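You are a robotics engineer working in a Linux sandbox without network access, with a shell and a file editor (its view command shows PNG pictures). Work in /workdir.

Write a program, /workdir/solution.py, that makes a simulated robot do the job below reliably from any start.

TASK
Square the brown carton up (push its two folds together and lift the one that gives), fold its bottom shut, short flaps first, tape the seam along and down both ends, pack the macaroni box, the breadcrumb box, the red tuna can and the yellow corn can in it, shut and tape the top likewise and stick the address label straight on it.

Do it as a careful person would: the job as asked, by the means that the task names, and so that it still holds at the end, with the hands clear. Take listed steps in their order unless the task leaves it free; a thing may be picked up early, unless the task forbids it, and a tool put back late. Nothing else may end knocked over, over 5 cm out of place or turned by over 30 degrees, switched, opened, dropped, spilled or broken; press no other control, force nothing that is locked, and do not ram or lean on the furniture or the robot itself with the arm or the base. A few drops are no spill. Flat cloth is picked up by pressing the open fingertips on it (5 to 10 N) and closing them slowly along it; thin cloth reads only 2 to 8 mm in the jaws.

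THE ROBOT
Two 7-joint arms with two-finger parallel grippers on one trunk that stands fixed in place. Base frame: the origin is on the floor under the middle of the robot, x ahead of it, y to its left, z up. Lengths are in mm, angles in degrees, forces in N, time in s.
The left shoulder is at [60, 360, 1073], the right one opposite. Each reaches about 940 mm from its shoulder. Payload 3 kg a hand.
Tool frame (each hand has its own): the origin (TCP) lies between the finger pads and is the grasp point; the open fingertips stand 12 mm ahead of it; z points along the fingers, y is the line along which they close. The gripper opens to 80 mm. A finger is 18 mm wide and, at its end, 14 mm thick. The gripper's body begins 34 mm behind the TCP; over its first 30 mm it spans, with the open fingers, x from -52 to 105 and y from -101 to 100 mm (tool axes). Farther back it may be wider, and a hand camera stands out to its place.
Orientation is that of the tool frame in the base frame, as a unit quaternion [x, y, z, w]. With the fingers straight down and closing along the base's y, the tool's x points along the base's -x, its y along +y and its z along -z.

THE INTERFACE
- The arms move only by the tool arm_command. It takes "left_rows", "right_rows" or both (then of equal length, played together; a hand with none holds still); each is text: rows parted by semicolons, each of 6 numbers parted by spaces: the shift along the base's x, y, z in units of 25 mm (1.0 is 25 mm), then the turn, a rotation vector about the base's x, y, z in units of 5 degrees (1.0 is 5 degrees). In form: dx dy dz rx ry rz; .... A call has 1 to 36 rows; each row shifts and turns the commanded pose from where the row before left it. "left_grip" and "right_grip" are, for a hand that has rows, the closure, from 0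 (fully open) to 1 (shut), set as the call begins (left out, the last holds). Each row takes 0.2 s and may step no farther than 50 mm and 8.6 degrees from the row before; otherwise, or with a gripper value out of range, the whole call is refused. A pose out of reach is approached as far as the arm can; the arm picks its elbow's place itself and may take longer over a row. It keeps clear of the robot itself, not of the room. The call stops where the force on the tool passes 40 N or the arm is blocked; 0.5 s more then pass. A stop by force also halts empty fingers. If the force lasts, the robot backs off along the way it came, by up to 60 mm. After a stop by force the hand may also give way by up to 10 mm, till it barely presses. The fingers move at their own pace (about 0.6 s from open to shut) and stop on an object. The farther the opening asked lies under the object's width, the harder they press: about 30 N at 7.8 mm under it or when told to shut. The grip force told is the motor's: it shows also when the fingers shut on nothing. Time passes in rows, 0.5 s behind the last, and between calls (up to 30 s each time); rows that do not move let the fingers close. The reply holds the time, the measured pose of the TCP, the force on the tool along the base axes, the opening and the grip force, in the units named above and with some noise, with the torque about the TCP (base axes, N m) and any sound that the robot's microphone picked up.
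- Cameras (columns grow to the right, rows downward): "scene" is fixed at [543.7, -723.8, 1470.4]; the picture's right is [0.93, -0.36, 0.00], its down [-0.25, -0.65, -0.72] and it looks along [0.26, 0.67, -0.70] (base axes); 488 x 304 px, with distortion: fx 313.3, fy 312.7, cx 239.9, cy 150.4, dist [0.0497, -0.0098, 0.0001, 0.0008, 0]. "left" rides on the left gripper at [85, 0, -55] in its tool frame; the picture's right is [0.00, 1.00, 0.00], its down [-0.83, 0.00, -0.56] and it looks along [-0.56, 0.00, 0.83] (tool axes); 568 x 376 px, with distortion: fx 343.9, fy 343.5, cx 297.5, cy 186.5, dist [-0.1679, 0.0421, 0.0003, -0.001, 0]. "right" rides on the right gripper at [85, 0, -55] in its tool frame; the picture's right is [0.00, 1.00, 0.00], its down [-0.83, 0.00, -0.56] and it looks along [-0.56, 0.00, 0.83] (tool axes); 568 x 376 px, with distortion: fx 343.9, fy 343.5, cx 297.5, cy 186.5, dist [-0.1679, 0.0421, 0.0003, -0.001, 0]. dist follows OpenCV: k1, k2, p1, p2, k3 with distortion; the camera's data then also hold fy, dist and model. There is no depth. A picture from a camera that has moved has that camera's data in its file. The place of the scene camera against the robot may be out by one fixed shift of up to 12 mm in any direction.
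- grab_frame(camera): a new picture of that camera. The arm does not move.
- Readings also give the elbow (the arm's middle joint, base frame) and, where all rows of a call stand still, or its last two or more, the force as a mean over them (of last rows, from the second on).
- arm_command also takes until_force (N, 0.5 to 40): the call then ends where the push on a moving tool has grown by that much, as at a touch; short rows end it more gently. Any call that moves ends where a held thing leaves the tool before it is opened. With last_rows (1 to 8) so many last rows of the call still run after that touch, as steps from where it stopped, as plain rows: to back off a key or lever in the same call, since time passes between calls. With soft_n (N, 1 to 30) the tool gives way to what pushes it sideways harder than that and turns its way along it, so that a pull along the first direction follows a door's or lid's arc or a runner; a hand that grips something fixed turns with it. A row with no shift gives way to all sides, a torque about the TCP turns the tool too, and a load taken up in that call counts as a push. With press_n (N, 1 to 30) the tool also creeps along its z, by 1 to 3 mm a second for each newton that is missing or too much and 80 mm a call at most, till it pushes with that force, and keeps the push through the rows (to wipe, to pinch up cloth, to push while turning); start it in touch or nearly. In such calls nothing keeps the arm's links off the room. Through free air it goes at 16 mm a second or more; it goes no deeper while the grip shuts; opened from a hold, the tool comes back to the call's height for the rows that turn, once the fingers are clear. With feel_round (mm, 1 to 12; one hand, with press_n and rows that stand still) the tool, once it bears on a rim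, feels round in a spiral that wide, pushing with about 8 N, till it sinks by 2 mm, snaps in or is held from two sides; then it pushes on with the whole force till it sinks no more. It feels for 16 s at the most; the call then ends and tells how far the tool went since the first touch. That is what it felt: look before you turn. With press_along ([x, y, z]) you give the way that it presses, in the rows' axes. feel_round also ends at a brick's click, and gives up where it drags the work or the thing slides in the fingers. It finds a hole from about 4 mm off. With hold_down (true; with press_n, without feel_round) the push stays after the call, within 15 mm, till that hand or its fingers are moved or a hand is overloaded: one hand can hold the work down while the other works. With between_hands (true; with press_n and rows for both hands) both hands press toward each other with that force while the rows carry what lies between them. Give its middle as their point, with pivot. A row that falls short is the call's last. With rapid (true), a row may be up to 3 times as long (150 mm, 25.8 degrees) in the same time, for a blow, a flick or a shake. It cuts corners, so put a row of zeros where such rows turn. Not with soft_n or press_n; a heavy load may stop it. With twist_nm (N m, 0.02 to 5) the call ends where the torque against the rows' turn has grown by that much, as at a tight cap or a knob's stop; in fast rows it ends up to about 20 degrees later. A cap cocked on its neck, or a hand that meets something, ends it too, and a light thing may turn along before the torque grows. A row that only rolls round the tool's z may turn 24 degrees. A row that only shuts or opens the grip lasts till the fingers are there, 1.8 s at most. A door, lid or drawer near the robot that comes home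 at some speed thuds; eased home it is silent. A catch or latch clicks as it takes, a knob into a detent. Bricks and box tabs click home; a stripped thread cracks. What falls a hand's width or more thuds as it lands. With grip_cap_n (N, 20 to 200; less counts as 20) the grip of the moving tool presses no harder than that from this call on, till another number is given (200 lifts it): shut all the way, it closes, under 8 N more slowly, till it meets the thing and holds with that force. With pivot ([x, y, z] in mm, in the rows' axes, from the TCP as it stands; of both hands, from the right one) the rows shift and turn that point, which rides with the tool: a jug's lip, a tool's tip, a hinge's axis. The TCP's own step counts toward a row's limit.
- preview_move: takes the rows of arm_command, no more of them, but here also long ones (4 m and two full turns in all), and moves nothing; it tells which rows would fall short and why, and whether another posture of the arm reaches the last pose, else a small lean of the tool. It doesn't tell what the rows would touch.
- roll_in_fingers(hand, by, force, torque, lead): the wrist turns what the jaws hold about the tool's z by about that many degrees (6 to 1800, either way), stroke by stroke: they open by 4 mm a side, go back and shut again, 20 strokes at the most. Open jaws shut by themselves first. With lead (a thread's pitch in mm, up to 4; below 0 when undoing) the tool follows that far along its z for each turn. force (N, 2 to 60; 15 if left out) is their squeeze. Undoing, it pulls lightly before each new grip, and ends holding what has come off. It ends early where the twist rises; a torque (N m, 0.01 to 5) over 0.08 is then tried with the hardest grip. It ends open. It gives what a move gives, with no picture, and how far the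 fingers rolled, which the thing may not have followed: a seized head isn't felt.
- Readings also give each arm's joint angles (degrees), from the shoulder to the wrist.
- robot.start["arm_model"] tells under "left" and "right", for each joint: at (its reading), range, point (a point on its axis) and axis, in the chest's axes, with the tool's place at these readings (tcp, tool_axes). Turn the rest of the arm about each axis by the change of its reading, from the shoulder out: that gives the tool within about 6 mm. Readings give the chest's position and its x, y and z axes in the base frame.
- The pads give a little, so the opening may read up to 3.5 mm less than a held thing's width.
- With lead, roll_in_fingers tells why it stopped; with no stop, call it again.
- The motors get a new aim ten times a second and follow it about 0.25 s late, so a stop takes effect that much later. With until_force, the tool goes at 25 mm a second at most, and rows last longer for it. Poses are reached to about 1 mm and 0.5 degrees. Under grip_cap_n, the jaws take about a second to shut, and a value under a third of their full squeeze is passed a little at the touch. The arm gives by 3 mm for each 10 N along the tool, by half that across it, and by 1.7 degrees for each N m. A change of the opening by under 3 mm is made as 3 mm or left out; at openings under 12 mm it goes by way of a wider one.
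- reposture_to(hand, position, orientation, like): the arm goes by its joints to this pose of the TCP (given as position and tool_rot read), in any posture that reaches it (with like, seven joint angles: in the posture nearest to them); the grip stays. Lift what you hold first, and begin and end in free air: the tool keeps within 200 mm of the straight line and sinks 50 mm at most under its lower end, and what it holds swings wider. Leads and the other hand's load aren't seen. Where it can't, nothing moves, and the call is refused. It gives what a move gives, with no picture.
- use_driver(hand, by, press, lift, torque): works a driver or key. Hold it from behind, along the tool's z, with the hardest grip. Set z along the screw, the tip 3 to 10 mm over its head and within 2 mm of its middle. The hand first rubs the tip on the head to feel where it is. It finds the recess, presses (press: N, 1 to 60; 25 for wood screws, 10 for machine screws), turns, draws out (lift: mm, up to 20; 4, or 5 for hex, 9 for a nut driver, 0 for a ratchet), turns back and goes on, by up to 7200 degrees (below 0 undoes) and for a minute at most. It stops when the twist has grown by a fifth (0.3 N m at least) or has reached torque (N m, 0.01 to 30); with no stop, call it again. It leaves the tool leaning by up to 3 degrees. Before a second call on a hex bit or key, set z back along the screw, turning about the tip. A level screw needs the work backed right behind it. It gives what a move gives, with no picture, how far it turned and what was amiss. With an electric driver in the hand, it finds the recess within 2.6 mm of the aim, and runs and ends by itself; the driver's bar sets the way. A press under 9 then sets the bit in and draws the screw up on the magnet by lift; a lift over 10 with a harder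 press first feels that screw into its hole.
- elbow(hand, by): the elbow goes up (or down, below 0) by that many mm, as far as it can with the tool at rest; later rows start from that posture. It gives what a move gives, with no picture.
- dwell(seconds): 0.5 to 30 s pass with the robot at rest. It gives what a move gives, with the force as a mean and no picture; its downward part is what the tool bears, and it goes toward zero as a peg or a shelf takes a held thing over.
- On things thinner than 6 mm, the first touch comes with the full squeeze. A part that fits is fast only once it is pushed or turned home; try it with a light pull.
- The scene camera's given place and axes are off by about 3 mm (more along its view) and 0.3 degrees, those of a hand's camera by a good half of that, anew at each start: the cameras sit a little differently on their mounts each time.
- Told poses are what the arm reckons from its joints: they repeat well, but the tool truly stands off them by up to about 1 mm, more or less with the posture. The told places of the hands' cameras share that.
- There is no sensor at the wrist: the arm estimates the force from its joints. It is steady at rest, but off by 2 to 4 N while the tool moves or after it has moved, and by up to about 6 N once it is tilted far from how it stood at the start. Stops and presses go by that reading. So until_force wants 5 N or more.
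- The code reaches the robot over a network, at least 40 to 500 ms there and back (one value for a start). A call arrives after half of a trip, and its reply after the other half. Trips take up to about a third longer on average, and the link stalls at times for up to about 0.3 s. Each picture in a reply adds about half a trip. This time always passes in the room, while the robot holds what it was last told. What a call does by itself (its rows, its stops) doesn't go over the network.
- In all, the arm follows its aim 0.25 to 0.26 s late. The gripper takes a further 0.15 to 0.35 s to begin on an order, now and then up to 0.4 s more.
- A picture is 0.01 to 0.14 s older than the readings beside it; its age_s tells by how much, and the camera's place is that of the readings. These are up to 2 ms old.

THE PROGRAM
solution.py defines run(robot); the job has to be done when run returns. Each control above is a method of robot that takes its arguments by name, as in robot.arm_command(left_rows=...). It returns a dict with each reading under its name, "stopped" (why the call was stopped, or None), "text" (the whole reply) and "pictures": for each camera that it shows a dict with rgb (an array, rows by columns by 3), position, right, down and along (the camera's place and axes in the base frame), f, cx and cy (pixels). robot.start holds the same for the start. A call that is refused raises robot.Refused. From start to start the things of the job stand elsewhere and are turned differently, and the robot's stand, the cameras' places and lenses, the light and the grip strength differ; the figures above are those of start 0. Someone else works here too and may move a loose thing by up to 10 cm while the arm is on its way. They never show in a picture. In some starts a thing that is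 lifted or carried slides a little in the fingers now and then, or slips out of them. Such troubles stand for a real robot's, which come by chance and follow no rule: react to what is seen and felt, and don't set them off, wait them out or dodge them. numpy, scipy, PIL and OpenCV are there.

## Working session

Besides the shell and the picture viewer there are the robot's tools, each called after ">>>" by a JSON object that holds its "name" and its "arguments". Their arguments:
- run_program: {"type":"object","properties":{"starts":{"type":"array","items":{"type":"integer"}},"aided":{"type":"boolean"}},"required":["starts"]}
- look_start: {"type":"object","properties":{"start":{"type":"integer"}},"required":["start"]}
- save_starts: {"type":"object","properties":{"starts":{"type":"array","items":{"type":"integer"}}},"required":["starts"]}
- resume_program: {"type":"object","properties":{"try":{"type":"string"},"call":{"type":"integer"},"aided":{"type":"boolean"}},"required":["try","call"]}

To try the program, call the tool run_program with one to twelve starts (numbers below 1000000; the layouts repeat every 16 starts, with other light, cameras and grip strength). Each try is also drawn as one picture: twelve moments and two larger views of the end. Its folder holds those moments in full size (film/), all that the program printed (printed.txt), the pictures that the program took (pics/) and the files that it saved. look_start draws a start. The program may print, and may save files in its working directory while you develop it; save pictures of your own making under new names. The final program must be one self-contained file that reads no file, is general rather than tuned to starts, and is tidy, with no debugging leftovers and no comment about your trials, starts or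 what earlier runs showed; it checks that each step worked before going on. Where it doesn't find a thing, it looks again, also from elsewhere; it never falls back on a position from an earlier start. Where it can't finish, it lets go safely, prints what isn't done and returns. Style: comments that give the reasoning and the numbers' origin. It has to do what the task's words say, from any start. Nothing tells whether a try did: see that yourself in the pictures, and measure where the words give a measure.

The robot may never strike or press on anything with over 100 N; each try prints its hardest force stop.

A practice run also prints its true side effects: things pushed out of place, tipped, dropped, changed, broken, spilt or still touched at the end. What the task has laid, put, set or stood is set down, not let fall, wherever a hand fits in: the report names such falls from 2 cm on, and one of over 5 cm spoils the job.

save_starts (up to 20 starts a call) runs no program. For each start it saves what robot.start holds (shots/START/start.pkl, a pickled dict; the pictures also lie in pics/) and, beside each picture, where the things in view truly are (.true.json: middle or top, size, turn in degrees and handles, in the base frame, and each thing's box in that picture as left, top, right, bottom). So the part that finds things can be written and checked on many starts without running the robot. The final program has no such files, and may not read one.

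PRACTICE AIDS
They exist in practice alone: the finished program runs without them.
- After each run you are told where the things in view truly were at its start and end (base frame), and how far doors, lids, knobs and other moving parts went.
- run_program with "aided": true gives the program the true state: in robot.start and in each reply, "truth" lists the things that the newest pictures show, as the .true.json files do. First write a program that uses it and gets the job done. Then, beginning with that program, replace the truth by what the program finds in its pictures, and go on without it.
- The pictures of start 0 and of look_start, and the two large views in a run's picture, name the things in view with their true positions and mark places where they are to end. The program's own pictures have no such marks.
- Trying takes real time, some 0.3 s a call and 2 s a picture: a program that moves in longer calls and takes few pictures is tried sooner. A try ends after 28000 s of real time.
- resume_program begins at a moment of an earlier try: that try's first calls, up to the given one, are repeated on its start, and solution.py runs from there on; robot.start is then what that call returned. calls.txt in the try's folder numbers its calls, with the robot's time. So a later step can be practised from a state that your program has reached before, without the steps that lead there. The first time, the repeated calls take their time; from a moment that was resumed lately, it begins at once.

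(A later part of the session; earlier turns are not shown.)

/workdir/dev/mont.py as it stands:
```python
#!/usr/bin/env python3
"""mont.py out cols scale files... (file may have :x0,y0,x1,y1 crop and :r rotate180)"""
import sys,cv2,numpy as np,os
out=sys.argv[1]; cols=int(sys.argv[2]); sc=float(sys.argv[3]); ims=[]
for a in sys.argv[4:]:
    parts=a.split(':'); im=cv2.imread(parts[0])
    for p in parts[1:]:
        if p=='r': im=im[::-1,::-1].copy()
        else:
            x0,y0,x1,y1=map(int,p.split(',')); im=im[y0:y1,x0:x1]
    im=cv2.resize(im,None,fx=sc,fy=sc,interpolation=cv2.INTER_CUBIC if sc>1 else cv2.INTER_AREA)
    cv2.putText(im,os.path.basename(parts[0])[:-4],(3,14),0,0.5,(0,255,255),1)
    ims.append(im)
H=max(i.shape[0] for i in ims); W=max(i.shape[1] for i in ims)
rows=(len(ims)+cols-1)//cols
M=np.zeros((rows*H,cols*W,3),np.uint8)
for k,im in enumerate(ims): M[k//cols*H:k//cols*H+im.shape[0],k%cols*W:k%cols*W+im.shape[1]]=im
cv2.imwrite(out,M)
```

>>> {"name": "run_program", "arguments": {"starts": [11], "aided": true}}

```text
start 11: the program ran to its end; ended at 41 s after 34 calls; force stops 0; side effects: kit tape gun is still touched; picture: runs/010_start11/film.png
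truly, at the start (base frame, mm): brown carton middle [723.0, -125.0, 752.0], turned -90.0 degrees; macaroni box middle [917.0, -98.0, 770.0], turned 162.0 degrees; brown carton inside top [678.0, -125.0, 828.0], turned -90.0 degrees; breadcrumb box middle [922.0, -239.0, 767.0], turned 145.0 degrees; red tuna can middle [578.0, 109.0, 769.0], turned 2.0 degrees; yellow corn can middle [645.0, 199.0, 771.0], turned 38.0 degrees; address label middle [848.0, 145.0, 825.0], turned -90.0 degrees; brown carton back bottom flap middle [634.0, -275.0, 761.0], turned to 0.0 degrees (shut 90.0, open 0.0); brown carton back wall middle [723.0, -275.0, 761.0], turned to 178.0 degrees (shut 90.0, open 0.0); brown carton front bottom flap middle [634.0, -125.0, 752.0], turned to 0.0 degrees (shut 90.0, open 0.0); brown carton left bottom flap middle [638.0, -90.0, 758.0], turned to 0.0 degrees (shut 90.0, open 0.0); brown carton back top flap middle [812.0, -275.0, 761.0], turned to 0.0 degrees (shut 90.0, open 0.0); brown carton left wall middle [723.0, -90.0, 758.0], turned to 2.0 degrees (shut 90.0, open 0.0); red tape gun middle [747.0, -496.0, 779.0], turned 10.0 degrees; brown carton front top flap middle [812.0, -125.0, 752.0], turned to 0.0 degrees (shut 90.0, open 0.0); label feeder middle [874.0, 145.0, 787.0], turned -90.0 degrees
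truly, at the end (base frame, mm): brown carton middle [725.0, -126.0, 752.0], turned -90.0 degrees; macaroni box middle [917.0, -98.0, 770.0], turned 162.0 degrees; brown carton inside top [680.0, -126.0, 828.0], turned -90.0 degrees; breadcrumb box middle [922.0, -239.0, 767.0], turned 145.0 degrees; yellow corn can middle [645.0, 199.0, 771.0], turned 38.0 degrees; address label middle [848.0, 145.0, 825.0], turned -90.0 degrees; red tape gun middle [765.0, -249.0, 960.0], turned 177.0 degrees; brown carton left wall middle [725.0, -91.0, 758.0], turned to 2.0 degrees (shut 90.0, open 0.0); brown carton left bottom flap middle [640.0, -91.0, 758.0], turned to 0.0 degrees (shut 90.0, open 0.0); brown carton left top flap middle [810.0, -92.0, 758.0], turned to 0.0 degrees (shut 90.0, open 0.0); brown carton front bottom flap middle [636.0, -126.0, 752.0], turned to 0.1 degrees (shut 90.0, open 0.0); brown carton front top flap middle [813.0, -127.0, 752.0], turned to 0.1 degrees (shut 90.0, open 0.0); brown carton back wall middle [724.0, -276.0, 761.0], turned to 178.0 degrees (shut 90.0, open 0.0); brown carton back bottom flap middle [635.0, -276.0, 761.0], turned to 0.0 degrees (shut 90.0, open 0.0); brown carton back top flap middle [812.0, -277.0, 761.0], turned to 0.4 degrees (shut 90.0, open 0.0); label feeder middle [874.0, 145.0, 787.0], turned -90.0 degrees
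truly, parts that move: brown carton back bottom flap turns from 90 (shut) to 0 (open) degrees: 0 at the start, 0 to 0 on the way, 0 at the end; brown carton back wall turns from 90 (shut) to 0 (open) degrees: 178 at the start, 178 to 178 on the way, 178 at the end; brown carton front bottom flap turns from 90 (shut) to 0 (open) degrees: 0 at the start, 0 to 0.1 on the way, 0.1 at the end; brown carton left bottom flap turns from 90 (shut) to 0 (open) degrees: 0 at the start, 0 to 0 on the way, 0 at the end; brown carton back top flap turns from 90 (shut) to 0 (open) degrees: 0 at the start, 0 to 0.5 on the way, 0.4 at the end; brown carton left wall turns from 90 (shut) to 0 (open) degrees: 2 at the start, 2 to 2 on the way, 2 at the end; brown carton front top flap turns from 90 (shut) to 0 (open) degrees: 0 at the start, 0 to 0.1 on the way, 0.1 at the end; brown carton left top flap turns from 90 (shut) to 0 (open) degrees: 0 at the start, 0 to 0 on the way, 0 at the end
```

```bash
cd /workdir; D=$(dev/last); cut -c1-250 $D/log.txt | grep -v pic;  dev/mont.py /tmp/a.png 4 0.8 $(ls $D/pics/*.png | tail -12)
```

```text
#1 e0.8/0.2 t2.7 r [705.6, -521.8, 779.7] F [-0.6, -2.3, 0.3] T [0.1, -0.26, 0.0] gap 80.0 0.0 q [-12, 44, -2, 98, 2, 37, -25] 
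#2 grip t4.3 r [705.6, -521.5, 779.7] F [-0.6, -1.9, 0.5] T [0.06, -0.36, 0.08] gap 21.8 43.2 q [-12, 44, -2, 98, 2, 37, -25] 
#3 e0.7/0.5 t6.1 r [705.2, -521.0, 928.9] F [-0.2, -0.8, -4.9] T [0.0, 0.18, -0.05] gap 21.8 43.1 q [-11, 29, -2, 99, 1, 52, -24] 
#4 e0.7/0.2 t10.6 r [730.6, -250.2, 1003.1] F [-2.9, 0.0, -1.9] T [-0.53, 0.16, -0.73] gap 21.8 42.9 q [-20, 42, 14, 90, 76, 90, 13] 
#5 e1.8/0.3 t13.6 l [724.3, -59.5, 801.1] F [1.1, 0.0, -1.3] T [-0.08, -0.02, 0.04] gap 80.0 0.0 q [15, 63, 23, 66, -9, 46, -58] 
#6 e7.5/0.2 t15.7 l [723.3, -60.0, 772.5] F [0.4, 0.4, -0.9] T [-0.14, -0.03, 0.16] gap 80.0 0.1 q [15, 66, 22, 64, -9, 44, -59] stopped in row 1 (left hand): UF
#7 e1.0/0.0 t16.5 l [723.3, -60.0, 772.5] F [-0.2, 0.5, 0.7] T [-0.12, -0.02, 0.14] gap 80.0 0.1 q [15, 66, 22, 64, -9, 44, -59] 
#9 e1.0/0.4 t17.7 r [729.6, -249.2, 958.8] F [-3.5, -0.9, -1.9] T [-0.44, 0.22, -0.82] gap 21.8 42.9 q [-19, 46, 14, 89, 76, 89, 10] 
#10 e7.7/0.5 t19.6 r [730.6, -249.7, 946.2] F [-2.9, 0.3, -0.5] T [-0.38, -0.01, -0.64] gap 21.8 43.0 q [-19, 48, 13, 88, 75, 89, 9] stopped in row 7 (right hand): UF
roller [ 812.  -250.3  773.3]
#12 e1.3/0.7 t21.0 r [709.5, -250.7, 945.8] F [-2.0, -0.1, 4.4] T [-0.53, -0.26, -0.61] gap 21.8 42.6 q [-20, 45, 13, 93, 75, 89, 7] 
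#12  t21.0 l [723.5, -59.9, 772.6] F [0.7, 0.6, -1.4] T [-0.15, -0.07, 0.17] gap 80.0 0.0 q [15, 66, 22, 64, -9, 44, -59] 
   TRUTH red tape gun [750, -249, 919] y2 t91
#14 e2.0/1.1 t22.6 r [679.7, -250.0, 944.8] F [-1.7, 0.4, 7.1] T [-0.55, -0.63, -0.67] gap 21.8 43.2 q [-21, 41, 14, 101, 75, 89, 3] 
#14  t22.6 l [723.4, -59.9, 772.8] F [0.4, 0.6, -1.4] T [-0.18, -0.08, 0.16] gap 80.0 0.2 q [15, 66, 22, 64, -9, 44, -59] 
   TRUTH red tape gun [720, -249, 918] y2 t91
#16 e2.9/1.7 t24.1 r [649.7, -250.1, 943.7] F [-1.1, -1.2, 7.7] T [-0.49, -0.76, -0.58] gap 21.8 43.2 q [-22, 37, 14, 107, 76, 89, 0] 
#16  t24.1 l [723.4, -59.9, 772.8] F [0.9, 0.2, -1.2] T [-0.16, -0.08, 0.16] gap 80.0 0.2 q [15, 66, 22, 64, -9, 44, -59] 
   TRUTH red tape gun [691, -249, 918] y2 t91
#18 e3.4/1.5 t25.7 r [620.3, -250.0, 944.2] F [-2.0, -0.3, 8.8] T [-0.57, -0.83, -0.72] gap 21.8 43.1 q [-23, 33, 14, 113, 76, 89, -2] 
#18  t25.7 l [723.4, -59.9, 772.8] F [0.2, 0.0, -1.0] T [-0.09, -0.18, 0.15] gap 80.0 0.1 q [15, 66, 22, 64, -9, 44, -59] 
   TRUTH red tape gun [661, -249, 918] y2 t91
#20 e0.9/0.6 t27.5 r [609.6, -250.6, 971.3] F [-2.6, 1.5, -2.5] T [-0.44, 0.18, -0.64] gap 21.8 43.0 q [-24, 29, 14, 117, 76, 90, 0] 
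   TRUTH red tape gun [649, -250, 944] y2 t91
#22 e1.6/0.4 t29.9 r [689.3, -249.9, 989.2] F [-2.0, -0.3, -1.5] T [-0.44, 0.06, -0.56] gap 21.8 43.7 q [-21, 37, 13, 100, 77, 90, 34] 
   TRUTH red tape gun [714, -249, 947] y7 t91
#24 e1.4/0.3 t31.9 r [755.2, -249.9, 976.5] F [-1.5, 0.6, -2.5] T [-0.53, 0.1, -0.5] gap 21.8 42.8 q [-18, 49, 13, 82, 76, 90, 59] 
   TRUTH red tape gun [764, -248, 929] y171 t92
#26 e0.9/0.4 t33.5 r [799.4, -249.9, 954.2] F [-3.1, 0.0, -1.3] T [-0.53, -0.04, -0.69] gap 21.8 43.1 q [-15, 60, 12, 65, 75, 91, 80] 
   TRUTH red tape gun [796, -249, 905] y177 t91
#28 e1.2/0.4 t35.0 r [769.5, -250.6, 953.7] F [-1.9, 0.2, -1.6] T [-0.49, -0.17, -0.58] gap 21.8 42.8 q [-17, 54, 12, 76, 76, 90, 75] 
   TRUTH red tape gun [765, -249, 905] y177 t91
#30 e1.0/0.4 t37.2 r [769.3, -250.1, 1009.2] F [-1.5, -0.4, -1.6] T [-0.49, -0.2, -0.67] gap 21.8 43.0 q [-17, 48, 13, 79, 76, 91, 79] 
   TRUTH red tape gun [765, -249, 960] y177 t91
#32 e0.8/0.1 t38.6 l [723.9, -59.5, 872.0] F [-0.4, 0.0, -1.5] T [-0.24, -0.22, 0.02] gap 80.0 0.1 q [14, 55, 24, 69, -8, 50, -57] 
#33 e51.7/132.3 t40.8 l [719.6, -76.3, 867.6] F [0.4, 1.2, -1.7] T [-0.23, -0.11, -0.04] gap 80.0 0.0 q [20, 82, 25, 19, 5, 86, -25] 
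```

View /tmp/a.png

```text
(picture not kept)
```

```bash
cd /workdir; D=$(dev/last); echo $D; ls $D/film; python3 -c "
import cv2,glob
for f in sorted(glob.glob('$D/film/*.png'))[-2:]: print(cv2.imread(f).shape)
print(cv2.imread('$D/film.png').shape)"
```

```text
/workdir/runs/010_start11
00_0s.png
01_6s.png
02_6s.png
03_14s.png
04_20s.png
05_20s.png
06_26s.png
07_26s.png
08_32s.png
09_37s.png
10_37s.png
11_41s.png
(400, 640, 3)
(400, 640, 3)
(1000, 1280, 3)
```

View /workdir/runs/010_start11/film.png

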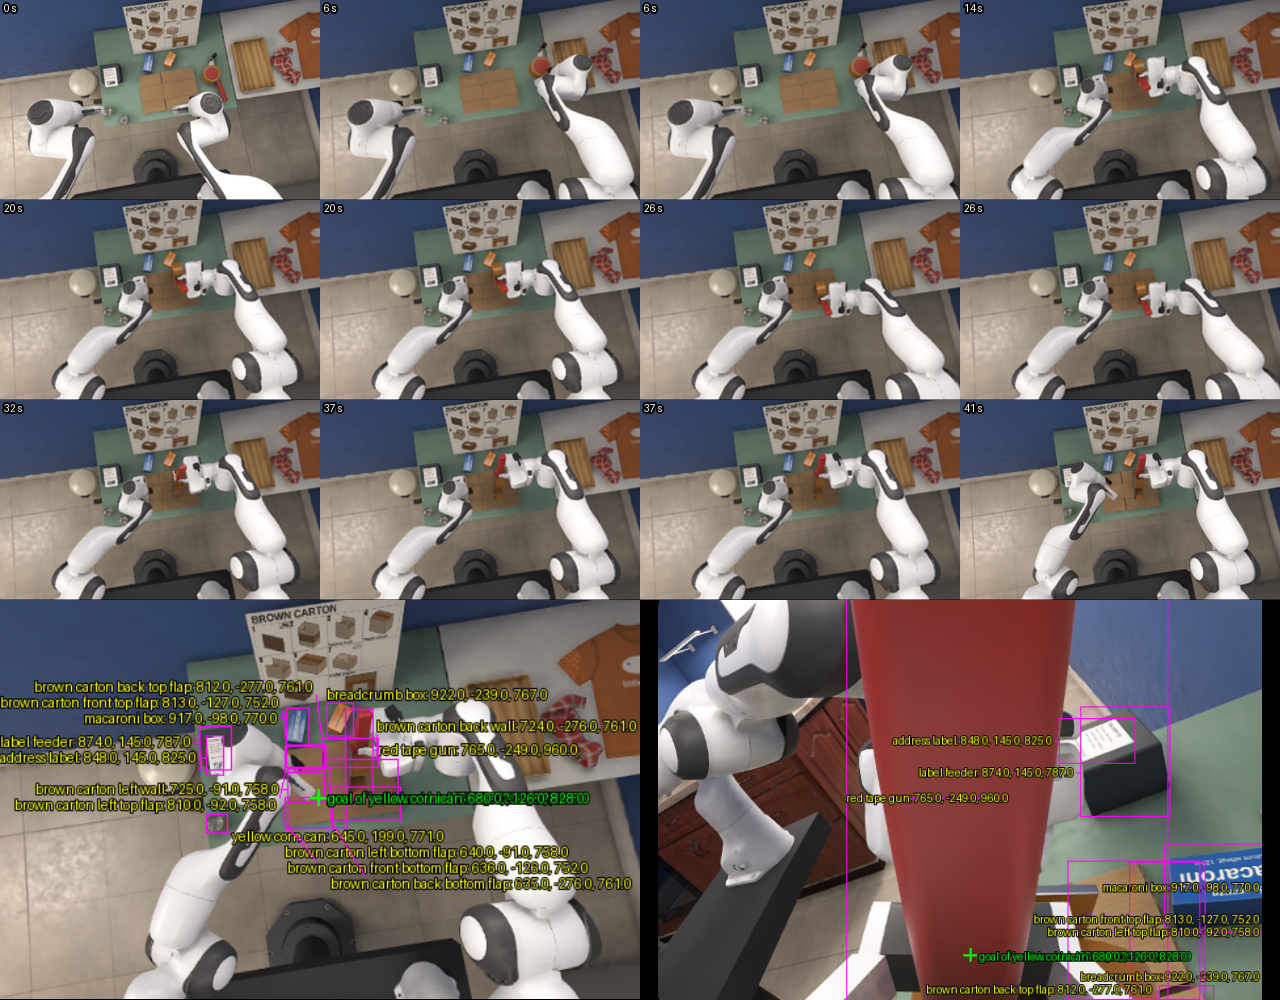

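```bash
cd /workdir; ls; ls dev runs; cat dev/lib1.py; cat dev/e9.py
```

```text
dev
pics
runs
shots
solution.py
start0
dev:
cam.py
e1.py
e2.py
e3.py
e4.py
e5.py
e6.py
e7.py
e8.py
e9.py
kin.py
last
lib0.py
lib1.py
mont.py

runs:
002_start0
003_start11
004_start11
005_start11
006_start11
007_start11
008_start11
009_start11
010_start11
import numpy as np, cv2, pickle, json, os, time
from scipy.spatial.transform import Rotation as Rot
np.set_printoptions(precision=1, suppress=True, linewidth=200)
X,Y,Z=np.eye(3)
def V(*a): return np.array(a,float)
def unit(v):
    v=np.asarray(v,float); return v/np.linalg.norm(v)
def rotv(axis,deg): return Rot.from_rotvec(unit(axis)*np.radians(deg)).as_matrix()
def frame(z,y):
    z=unit(z); y=np.asarray(y,float); y=unit(y-z*(y@z)); return np.column_stack([np.cross(y,z),y,z])
def sind(a): return np.sin(np.radians(a))
def cosd(a): return np.cos(np.radians(a))
DOWN=frame([0,0,-1],[0,1,0])
CAMP=np.array([85.,0,-55]); CAMA=unit([-0.56,0,0.83])
def cam_pose(pos,target,right):
    a=unit(np.array(target,float)-pos); r=np.array(right,float); r=unit(r-a*(r@a)); d=np.cross(a,r)
    Ct=np.column_stack([[0,1,0],np.cross(CAMA,[0,1,0]),CAMA])
    R=np.column_stack([r,d,a])@Ct.T
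    return np.array(pos,float)-R@CAMP,R
_log=open('log.txt','w')
def log(*a): print(*a,file=_log,flush=True)
class Bot:
    def __init__(s,robot):
        s.r=robot; s.last=robot.start; s.n=0; s.aim={h:s.pose(h) for h in ('left','right')}
    def pose(s,h):
        return np.array(s.last[h+'_position'],float),Rot.from_quat(s.last[h+'_tool_rot']).as_matrix()
    def sync(s,*hs):
        for h in hs or s.aim: s.aim[h]=s.pose(h)
    def force(s,h): return np.array(s.last[h+'_contact_force'])
    def txt(s,rows): return '; '.join(' '.join('%.4f'%x for x in r) for r in rows)
    def call(s,name,**k):
        r=getattr(s.r,name)(**k); s.n+=1
        if 'left_position' in r: s.last=r
        return r
    def show(s,h,tag=''):
        l=s.last
        snd=[x for x in l['text'].split('\n') if not x.startswith(('left','right','chest','t:','stops so far'))]
        log(f"#{s.n} {tag} t{l['t']} {h[0]}",l[h+'_position'],'F',l[h+'_contact_force'],'T',l[h+'_wrist_torque'],'gap',l[h+'_finger_gap'],l[h+'_grasp_force'],'q',[int(x) for x in l[h+'_joint angles']],' | '.join(snd).replace('the force on the tool changed by as much as was asked; the commanded pose now lies on the row\'s line, as far along as the tool got','UF')[:300])
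    def path(s,left=None,right=None,step=40,ang=8,**k):
        W={h:w for h,w in (('left',left),('right',right)) if w is not None}
        cur={h:s.aim[h] for h in W}; rows={h:[] for h in W}
        for i in range(max(len(w) for w in W.values())):
            D={}
            for h,w in W.items():
                p,R=w[min(i,len(w)-1)]; R=cur[h][1] if R is None else R
                D[h]=(np.array(p,float)-cur[h][0],np.degrees(Rot.from_matrix(R@cur[h][1].T).as_rotvec())); cur[h]=(np.array(p,float),R)
            n=max(1,max(int(np.ceil(max(np.linalg.norm(d)/step,np.linalg.norm(r)/ang))) for d,r in D.values()))
            for h,(d,r) in D.items(): rows[h]+=[np.r_[d/n/25,r/n/5]]*n
        N=len(next(iter(rows.values())))
        for i in range(0,N,36):
            r=s.call('arm_command',**{h+'_rows':s.txt(rows[h][i:i+36]) for h in W},**k)
            if r['stopped']: break
        note=[x for x in r['text'].split('\n') if not x.startswith(('left','right','chest','t:','stops so far'))]
        for h in W: s.aim[h]=cur[h]
        if r['stopped'] or 'press_n' in k or 'soft_n' in k: s.sync()
        elif any('short' in x or 'reach' in x for x in note): s.sync(*W)
        for h in W: s.show(h,'e%.1f/%.1f'%(np.linalg.norm(s.pose(h)[0]-cur[h][0]),np.degrees(Rot.from_matrix(s.pose(h)[1]@cur[h][1].T).magnitude())))
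        return r
    def move(s,h,p,R=None,grip=None,**k):
        if grip is not None: k[h+'_grip']=grip
        return s.path(**{h:[(p,R)]},**k)
    def rel(s,h,d,**k): return s.move(h,s.aim[h][0]+d,**k)
    def grip(s,h,g,**k):
        r=s.call('arm_command',**{h+'_rows':'0 0 0 0 0 0',h+'_grip':g},**k); s.show(h,'grip'); return r
    def pic(s,cam,tr=None):
        r=s.call('grab_frame',camera=cam); log(f'#{s.n} pic {cam}')
        if tr is not None: s.truth(tr)
        return r['pictures'][cam]
    def truth(s,key=''):
        o=[]
        for t in s.last.get('truth',[]):
            n=t['name']
            if key in n and 'inside' not in n:
                n=n.replace('brown carton ','')
                o.append(f"{n} {t['now']:.1f}" if 'now' in t else f"{n} {[int(x) for x in t['centre']]} y{t['yaw']:.0f} t{t['tilt']}")
        log('   TRUTH',' ; '.join(sorted(o)))
    def look(s,h,pos,target,right=(0,1,0),tr=None):
        p,R=cam_pose(np.array(pos,float),target,right); s.move(h,p,R); return s.pic(h,tr)
def run(robot):
    b=Bot(robot)
    a=np.radians(10); gx=np.array([np.cos(a),np.sin(a),0]); gy=np.array([-np.sin(a),np.cos(a),0])
    G=48
    H=np.array([658,-530,779.])+gx*G
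    R=frame([0,0,-1],gy)
    b.path(right=[(H+Z*80,R),(H,R)]); b.grip('right',1)
    b.move('right',H+Z*150,R,step=25)
    roller=V(-(236-G),-34,0)
    def gun(p,beta):
        R=frame(Y,V(sind(beta),0,cosd(beta))); return np.array(p,float)-R@roller,R
    y=-250
    b.path(right=[(V(620,-400,1000),R),gun((810,y,830),55)])
    # left hand pins the carton and watches
    RL=rotv(X,-15)@frame(-Z,X)
    b.move('left',V(723,-60,800),RL,grip=0)
    b.move('left',V(723,-60,765),RL,until_force=8)
    b.rel('left',-Z*1)
    b.pic('left'); 
    b.path(right=[gun((810,y,785),55)])
    b.path(right=[gun((810,y,765),55)],until_force=5,step=3)
    p,R=b.pose('right'); z=(p+R@roller)[2]; log('roller',p+R@roller)
    b.pic('left')
    for x,dz in ((790,2),(760,4),(730,6),(700,6)):
        b.path(right=[gun((x,y,z-dz),55)],step=8); b.show('left')
        b.pic('left','gun')
    b.path(right=[gun((690,y,z+25),55)],step=8); b.pic('left','gun')
    for be in (80,100,115):
        b.path(right=[gun((690,y,z+25),be)],step=15,ang=4); b.pic('left','gun')
    b.path(right=[gun((660,y,z+25),115)],step=8); b.pic('left','gun')
    b.path(right=[gun((660,y,z+80),115)],step=8); b.pic('left','gun')
    b.rel('left',Z*100); b.look('left',V(700,-100,950),V(740,y,760),right=(-1,0,0))
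```

```bash
cd /workdir; cat dev/e8.py; cat dev/kin.py; cat dev/cam.py; cat dev/mont.py; cat dev/last; ls runs/010* runs/010*/film runs/010*/pics
```

```text
def run(robot):
    b=Bot(robot)
    yl=-15; yr=-385; x=715
    def RL(t): return rotv(X,-t)@frame(-Z,X)
    def RR(t): return rotv(X,t)@frame(-Z,-X)
    def P(y,R,tip):  # TCP so that the fingertip's inner corner is at y, lowest corner at height tip
        c=12*R[:,2]-9*R[:,0]; low=min((12*R[:,2]+s*9*R[:,0])[2] for s in (1,-1))
        return V(x,y-c[1],750+tip-low)
    b.path(left=[(V(x,yl+16,800),RL(0))],right=[(V(x,yr-15,800),RR(0))],left_grip=0.4,right_grip=0.4)
    tl,tr,zr=9,0,9
    pl=P(yl+7,RL(tl),0.6); pr=P(yr-7,RR(tr),zr)
    b.path(left=[(pl+Z*4,RL(tl)),(pl,RL(tl))],right=[(pr+Z*4,RR(tr)),(pr,RR(tr))],step=10)
    b.path(left=[(pl-Y*21,RL(tl))],right=[(pr+Y*21,RR(tr))],step=4)
    def arc(ts):
        L=[];Rr=[]
        for t in ts:
            pre=np.interp(t,[8,25,40],[14,3,0]); low=np.interp(t,[12,45],[0,15])
            L.append((pl-Y*(7+pre),RL(tl))); Rr.append((pr+Y*(7+pre+150*(1-cosd(t)))+Z*(150*(sind(t)-sind(2))-low),RR(tr)))
        b.path(left=L,right=Rr,step=10)
    arc(range(4,16,2)); b.pic('right','wall')
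    arc(range(16,31,2)); b.pic('right','wall')
    arc(range(32,51,3)); b.pic('right','wall'); b.pic('left','wall')
    b.rel('right',V(0,-50,0),step=5); b.pic('right','wall')
    b.call('dwell',seconds=5); b.pic('right','carton')
    b.rel('right',V(0,50,0),step=5); b.pic('right','wall')
    arc(range(52,66,3)); b.pic('right','carton'); b.pic('left','wall')
    b.rel('right',V(0,-70,0),step=5); b.pic('right','carton')
import numpy as np
from scipy.spatial.transform import Rotation as Rot
def _rot(a,t):
    K=np.array([[0,-a[2],a[1]],[a[2],0,-a[0]],[-a[1],a[0],0]]); return np.eye(3)+np.sin(t)*K+(1-np.cos(t))*K@K
class Kin:
    def __init__(s,start,h):
        m=start['arm_model'][h]; s.q0=np.array(m['at']); s.lim=np.array(m['range']); c=np.array(start['chest position'])
        s.P=np.array(m['point'])+c; s.A=np.array(m['axis']); s.A/=np.linalg.norm(s.A,axis=1)[:,None]
        s.tcp=np.array(m['tcp'])+c; s.R0=Rot.from_matrix(np.array(m['tool_axes']).T).as_matrix()
    def fk(s,q):
        R=np.eye(3); t=np.zeros(3); P=[];A=[]
        for i in range(7):
            P.append(R@s.P[i]+t); A.append(R@s.A[i])
            r=_rot(s.A[i],np.radians(q[i]-s.q0[i])); t=t+R@(s.P[i]-r@s.P[i]); R=R@r
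        return R@s.tcp+t,R@s.R0,np.array(P),np.array(A)
    def ik(s,p,R,q,it=60,margin=3):
        q=np.array(q,float); lo=s.lim[:,0]+margin; hi=s.lim[:,1]-margin; lo[3]=max(lo[3],28)
        for k in range(it):
            pp,RR,P,A=s.fk(q)
            e=np.r_[(p-pp)/300,Rot.from_matrix(R@RR.T).as_rotvec()]
            if np.linalg.norm(e)<1e-3: break
            J=np.vstack([np.cross(A,pp-P).T/300,A.T])
            w=np.ones(7)
            for _ in range(3):
                Jw=J*w; dq=np.degrees(w*(Jw.T@np.linalg.solve(Jw@Jw.T+1e-3*np.eye(6),e)))
                bad=((q<=lo)&(dq<0))|((q>=hi)&(dq>0))
                if not bad.any(): break
                w[bad]=0
            q=np.clip(q+dq*min(1,20/max(1e-9,abs(dq).max())),lo,hi)
        return q,np.linalg.norm(e)*300
import numpy as np, cv2, json
np.set_printoptions(precision=1,suppress=True,linewidth=200)
def load(path):
    path=path[:-4] if path.endswith('.png') else path
    d=json.load(open(path+'.json')); d={k:(np.array(v) if isinstance(v,list) else v) for k,v in d.items()}
    d['rgb']=cv2.imread(path+'.png')[:,:,::-1].copy(); return d
def project(c,P):
    P=np.asarray(P,float)-c['position']; z=P@c['along']; x=P@c['right']/z; y=P@c['down']/z
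    k1,k2,p1,p2,k3=c['dist']; r=x*x+y*y; g=1+k1*r+k2*r*r+k3*r**3
    u=(x*g+2*p1*x*y+p2*(r+2*x*x))*c['f']+c['cx']; v=(y*g+p1*(r+2*y*y)+2*p2*x*y)*c['fy']+c['cy']
    bad=(z<=1)|(r>1.6)
    return np.stack([np.where(bad,-1e4,u),np.where(bad,-1e4,v)],-1)
def ray(c,uv):
    K=np.array([[c['f'],0,c['cx']],[0,c['fy'],c['cy']],[0,0,1]])
    n=cv2.undistortPointsIter(np.array(uv,float).reshape(-1,1,2),K,np.array(c['dist'],float),None,None,(3,30,1e-8)).reshape(-1,2)
    return n[:,:1]*c['right']+n[:,1:]*c['down']+c['along']
def onz(c,uv,z):
    d=ray(c,uv); return c['position']+d*((z-c['position'][2])/d[:,2:])
def ortho(c,o,ex,ey,xr,yr,s=2,grid=20):
    xs=np.arange(xr[0],xr[1],1/s); ys=np.arange(yr[1],yr[0],-1/s)
    P=np.array(o,float)+xs[None,:,None]*np.array(ex)+ys[:,None,None]*np.array(ey)
    uv=project(c,P).astype(np.float32)
    im=cv2.remap(np.ascontiguousarray(c['rgb'][:,:,::-1]),uv[...,0],uv[...,1],cv2.INTER_CUBIC)
    if grid:
        o2=im.copy()
        for x in range(int(np.ceil(xr[0]/grid))*grid,int(xr[1]),grid):
            X=int((x-xr[0])*s); cv2.line(o2,(X,0),(X,im.shape[0]),(255,255,255),1); cv2.putText(im,str(x),(X+1,10),0,0.35,(0,255,255),1)
        for y in range(int(np.ceil(yr[0]/grid))*grid,int(yr[1]),grid):
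            Y=int((yr[1]-y)*s); cv2.line(o2,(0,Y),(im.shape[1],Y),(255,255,255),1); cv2.putText(im,str(y),(0,Y-1),0,0.35,(0,255,255),1)
        im=cv2.addWeighted(im,0.75,o2,0.25,0)
    return im
#!/usr/bin/env python3
"""mont.py out cols scale files... (file may have :x0,y0,x1,y1 crop and :r rotate180)"""
import sys,cv2,numpy as np,os
out=sys.argv[1]; cols=int(sys.argv[2]); sc=float(sys.argv[3]); ims=[]
for a in sys.argv[4:]:
    parts=a.split(':'); im=cv2.imread(parts[0])
    for p in parts[1:]:
        if p=='r': im=im[::-1,::-1].copy()
        else:
            x0,y0,x1,y1=map(int,p.split(',')); im=im[y0:y1,x0:x1]
    im=cv2.resize(im,None,fx=sc,fy=sc,interpolation=cv2.INTER_CUBIC if sc>1 else cv2.INTER_AREA)
    cv2.putText(im,os.path.basename(parts[0])[:-4],(3,14),0,0.5,(0,255,255),1)
    ims.append(im)
H=max(i.shape[0] for i in ims); W=max(i.shape[1] for i in ims)
rows=(len(ims)+cols-1)//cols
M=np.zeros((rows*H,cols*W,3),np.uint8)
for k,im in enumerate(ims): M[k//cols*H:k//cols*H+im.shape[0],k%cols*W:k%cols*W+im.shape[1]]=im
cv2.imwrite(out,M)
#!/bin/bash
ls -d /workdir/runs/* | tail -${1:-1} | head -1
runs/010_start11:
calls.txt
film
film.png
log.txt
pics
printed.txt
solution.py

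runs/010_start11/film:
00_0s.png
01_6s.png
02_6s.png
03_14s.png
04_20s.png
05_20s.png
06_26s.png
07_26s.png
08_32s.png
09_37s.png
10_37s.png
11_41s.png

runs/010_start11/pics:
000_left.json
000_left.png
000_right.json
000_right.png
000_scene.json
000_scene.png
010_left.json
010_left.png
014_left.json
014_left.png
016_left.json
016_left.png
018_left.json
018_left.png
020_left.json
020_left.png
023_left.json
023_left.png
025_left.json
025_left.png
027_left.json
027_left.png
030_left.json
030_left.png
032_left.json
032_left.png
034_left.json
034_left.png
037_left.json
037_left.png
040_left.json
040_left.png
```

```bash
cd /workdir; cat runs/010*/log.txt | cut -c1-260; cat runs/010*/printed.txt | cut -c1-400 | tail -30; cd runs/010*/pics; python3 ../../../dev/mont.py /tmp/m.png 3 0.8 014_left.png 016_left.png 020_left.png 023_left.png 025_left.png 030_left.png 034_left.png 037_left.png 040_left.png
```

```text
#1 e0.8/0.2 t2.7 r [705.6, -521.8, 779.7] F [-0.6, -2.3, 0.3] T [0.1, -0.26, 0.0] gap 80.0 0.0 q [-12, 44, -2, 98, 2, 37, -25] 
#2 grip t4.3 r [705.6, -521.5, 779.7] F [-0.6, -1.9, 0.5] T [0.06, -0.36, 0.08] gap 21.8 43.2 q [-12, 44, -2, 98, 2, 37, -25] 
#3 e0.7/0.5 t6.1 r [705.2, -521.0, 928.9] F [-0.2, -0.8, -4.9] T [0.0, 0.18, -0.05] gap 21.8 43.1 q [-11, 29, -2, 99, 1, 52, -24] 
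#4 e0.7/0.2 t10.6 r [730.6, -250.2, 1003.1] F [-2.9, 0.0, -1.9] T [-0.53, 0.16, -0.73] gap 21.8 42.9 q [-20, 42, 14, 90, 76, 90, 13] 
#5 e1.8/0.3 t13.6 l [724.3, -59.5, 801.1] F [1.1, 0.0, -1.3] T [-0.08, -0.02, 0.04] gap 80.0 0.0 q [15, 63, 23, 66, -9, 46, -58] 
#6 e7.5/0.2 t15.7 l [723.3, -60.0, 772.5] F [0.4, 0.4, -0.9] T [-0.14, -0.03, 0.16] gap 80.0 0.1 q [15, 66, 22, 64, -9, 44, -59] stopped in row 1 (left hand): UF
#7 e1.0/0.0 t16.5 l [723.3, -60.0, 772.5] F [-0.2, 0.5, 0.7] T [-0.12, -0.02, 0.14] gap 80.0 0.1 q [15, 66, 22, 64, -9, 44, -59] 
#8 pic left
#9 e1.0/0.4 t17.7 r [729.6, -249.2, 958.8] F [-3.5, -0.9, -1.9] T [-0.44, 0.22, -0.82] gap 21.8 42.9 q [-19, 46, 14, 89, 76, 89, 10] 
#10 e7.7/0.5 t19.6 r [730.6, -249.7, 946.2] F [-2.9, 0.3, -0.5] T [-0.38, -0.01, -0.64] gap 21.8 43.0 q [-19, 48, 13, 88, 75, 89, 9] stopped in row 7 (right hand): UF
roller [ 812.  -250.3  773.3]
#11 pic left
#12 e1.3/0.7 t21.0 r [709.5, -250.7, 945.8] F [-2.0, -0.1, 4.4] T [-0.53, -0.26, -0.61] gap 21.8 42.6 q [-20, 45, 13, 93, 75, 89, 7] 
#12  t21.0 l [723.5, -59.9, 772.6] F [0.7, 0.6, -1.4] T [-0.15, -0.07, 0.17] gap 80.0 0.0 q [15, 66, 22, 64, -9, 44, -59] 
#13 pic left
   TRUTH red tape gun [750, -249, 919] y2 t91
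#14 e2.0/1.1 t22.6 r [679.7, -250.0, 944.8] F [-1.7, 0.4, 7.1] T [-0.55, -0.63, -0.67] gap 21.8 43.2 q [-21, 41, 14, 101, 75, 89, 3] 
#14  t22.6 l [723.4, -59.9, 772.8] F [0.4, 0.6, -1.4] T [-0.18, -0.08, 0.16] gap 80.0 0.2 q [15, 66, 22, 64, -9, 44, -59] 
#15 pic left
   TRUTH red tape gun [720, -249, 918] y2 t91
#16 e2.9/1.7 t24.1 r [649.7, -250.1, 943.7] F [-1.1, -1.2, 7.7] T [-0.49, -0.76, -0.58] gap 21.8 43.2 q [-22, 37, 14, 107, 76, 89, 0] 
#16  t24.1 l [723.4, -59.9, 772.8] F [0.9, 0.2, -1.2] T [-0.16, -0.08, 0.16] gap 80.0 0.2 q [15, 66, 22, 64, -9, 44, -59] 
#17 pic left
   TRUTH red tape gun [691, -249, 918] y2 t91
#18 e3.4/1.5 t25.7 r [620.3, -250.0, 944.2] F [-2.0, -0.3, 8.8] T [-0.57, -0.83, -0.72] gap 21.8 43.1 q [-23, 33, 14, 113, 76, 89, -2] 
#18  t25.7 l [723.4, -59.9, 772.8] F [0.2, 0.0, -1.0] T [-0.09, -0.18, 0.15] gap 80.0 0.1 q [15, 66, 22, 64, -9, 44, -59] 
#19 pic left
   TRUTH red tape gun [661, -249, 918] y2 t91
#20 e0.9/0.6 t27.5 r [609.6, -250.6, 971.3] F [-2.6, 1.5, -2.5] T [-0.44, 0.18, -0.64] gap 21.8 43.0 q [-24, 29, 14, 117, 76, 90, 0] 
#21 pic left
   TRUTH red tape gun [649, -250, 944] y2 t91
#22 e1.6/0.4 t29.9 r [689.3, -249.9, 989.2] F [-2.0, -0.3, -1.5] T [-0.44, 0.06, -0.56] gap 21.8 43.7 q [-21, 37, 13, 100, 77, 90, 34] 
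#23 pic left
   TRUTH red tape gun [714, -249, 947] y7 t91
#24 e1.4/0.3 t31.9 r [755.2, -249.9, 976.5] F [-1.5, 0.6, -2.5] T [-0.53, 0.1, -0.5] gap 21.8 42.8 q [-18, 49, 13, 82, 76, 90, 59] 
#25 pic left
   TRUTH red tape gun [764, -248, 929] y171 t92
#26 e0.9/0.4 t33.5 r [799.4, -249.9, 954.2] F [-3.1, 0.0, -1.3] T [-0.53, -0.04, -0.69] gap 21.8 43.1 q [-15, 60, 12, 65, 75, 91, 80] 
#27 pic left
   TRUTH red tape gun [796, -249, 905] y177 t91
#28 e1.2/0.4 t35.0 r [769.5, -250.6, 953.7] F [-1.9, 0.2, -1.6] T [-0.49, -0.17, -0.58] gap 21.8 42.8 q [-17, 54, 12, 76, 76, 90, 75] 
#29 pic left
   TRUTH red tape gun [765, -249, 905] y177 t91
#30 e1.0/0.4 t37.2 r [769.3, -250.1, 1009.2] F [-1.5, -0.4, -1.6] T [-0.49, -0.2, -0.67] gap 21.8 43.0 q [-17, 48, 13, 79, 76, 91, 79] 
#31 pic left
   TRUTH red tape gun [765, -249, 960] y177 t91
#32 e0.8/0.1 t38.6 l [723.9, -59.5, 872.0] F [-0.4, 0.0, -1.5] T [-0.24, -0.22, 0.02] gap 80.0 0.1 q [14, 55, 24, 69, -8, 50, -57] 
#33 e51.7/132.3 t40.8 l [719.6, -76.3, 867.6] F [0.4, 1.2, -1.7] T [-0.23, -0.11, -0.04] gap 80.0 0.0 q [20, 82, 25, 19, 5, 86, -25] 
#34 pic left
```

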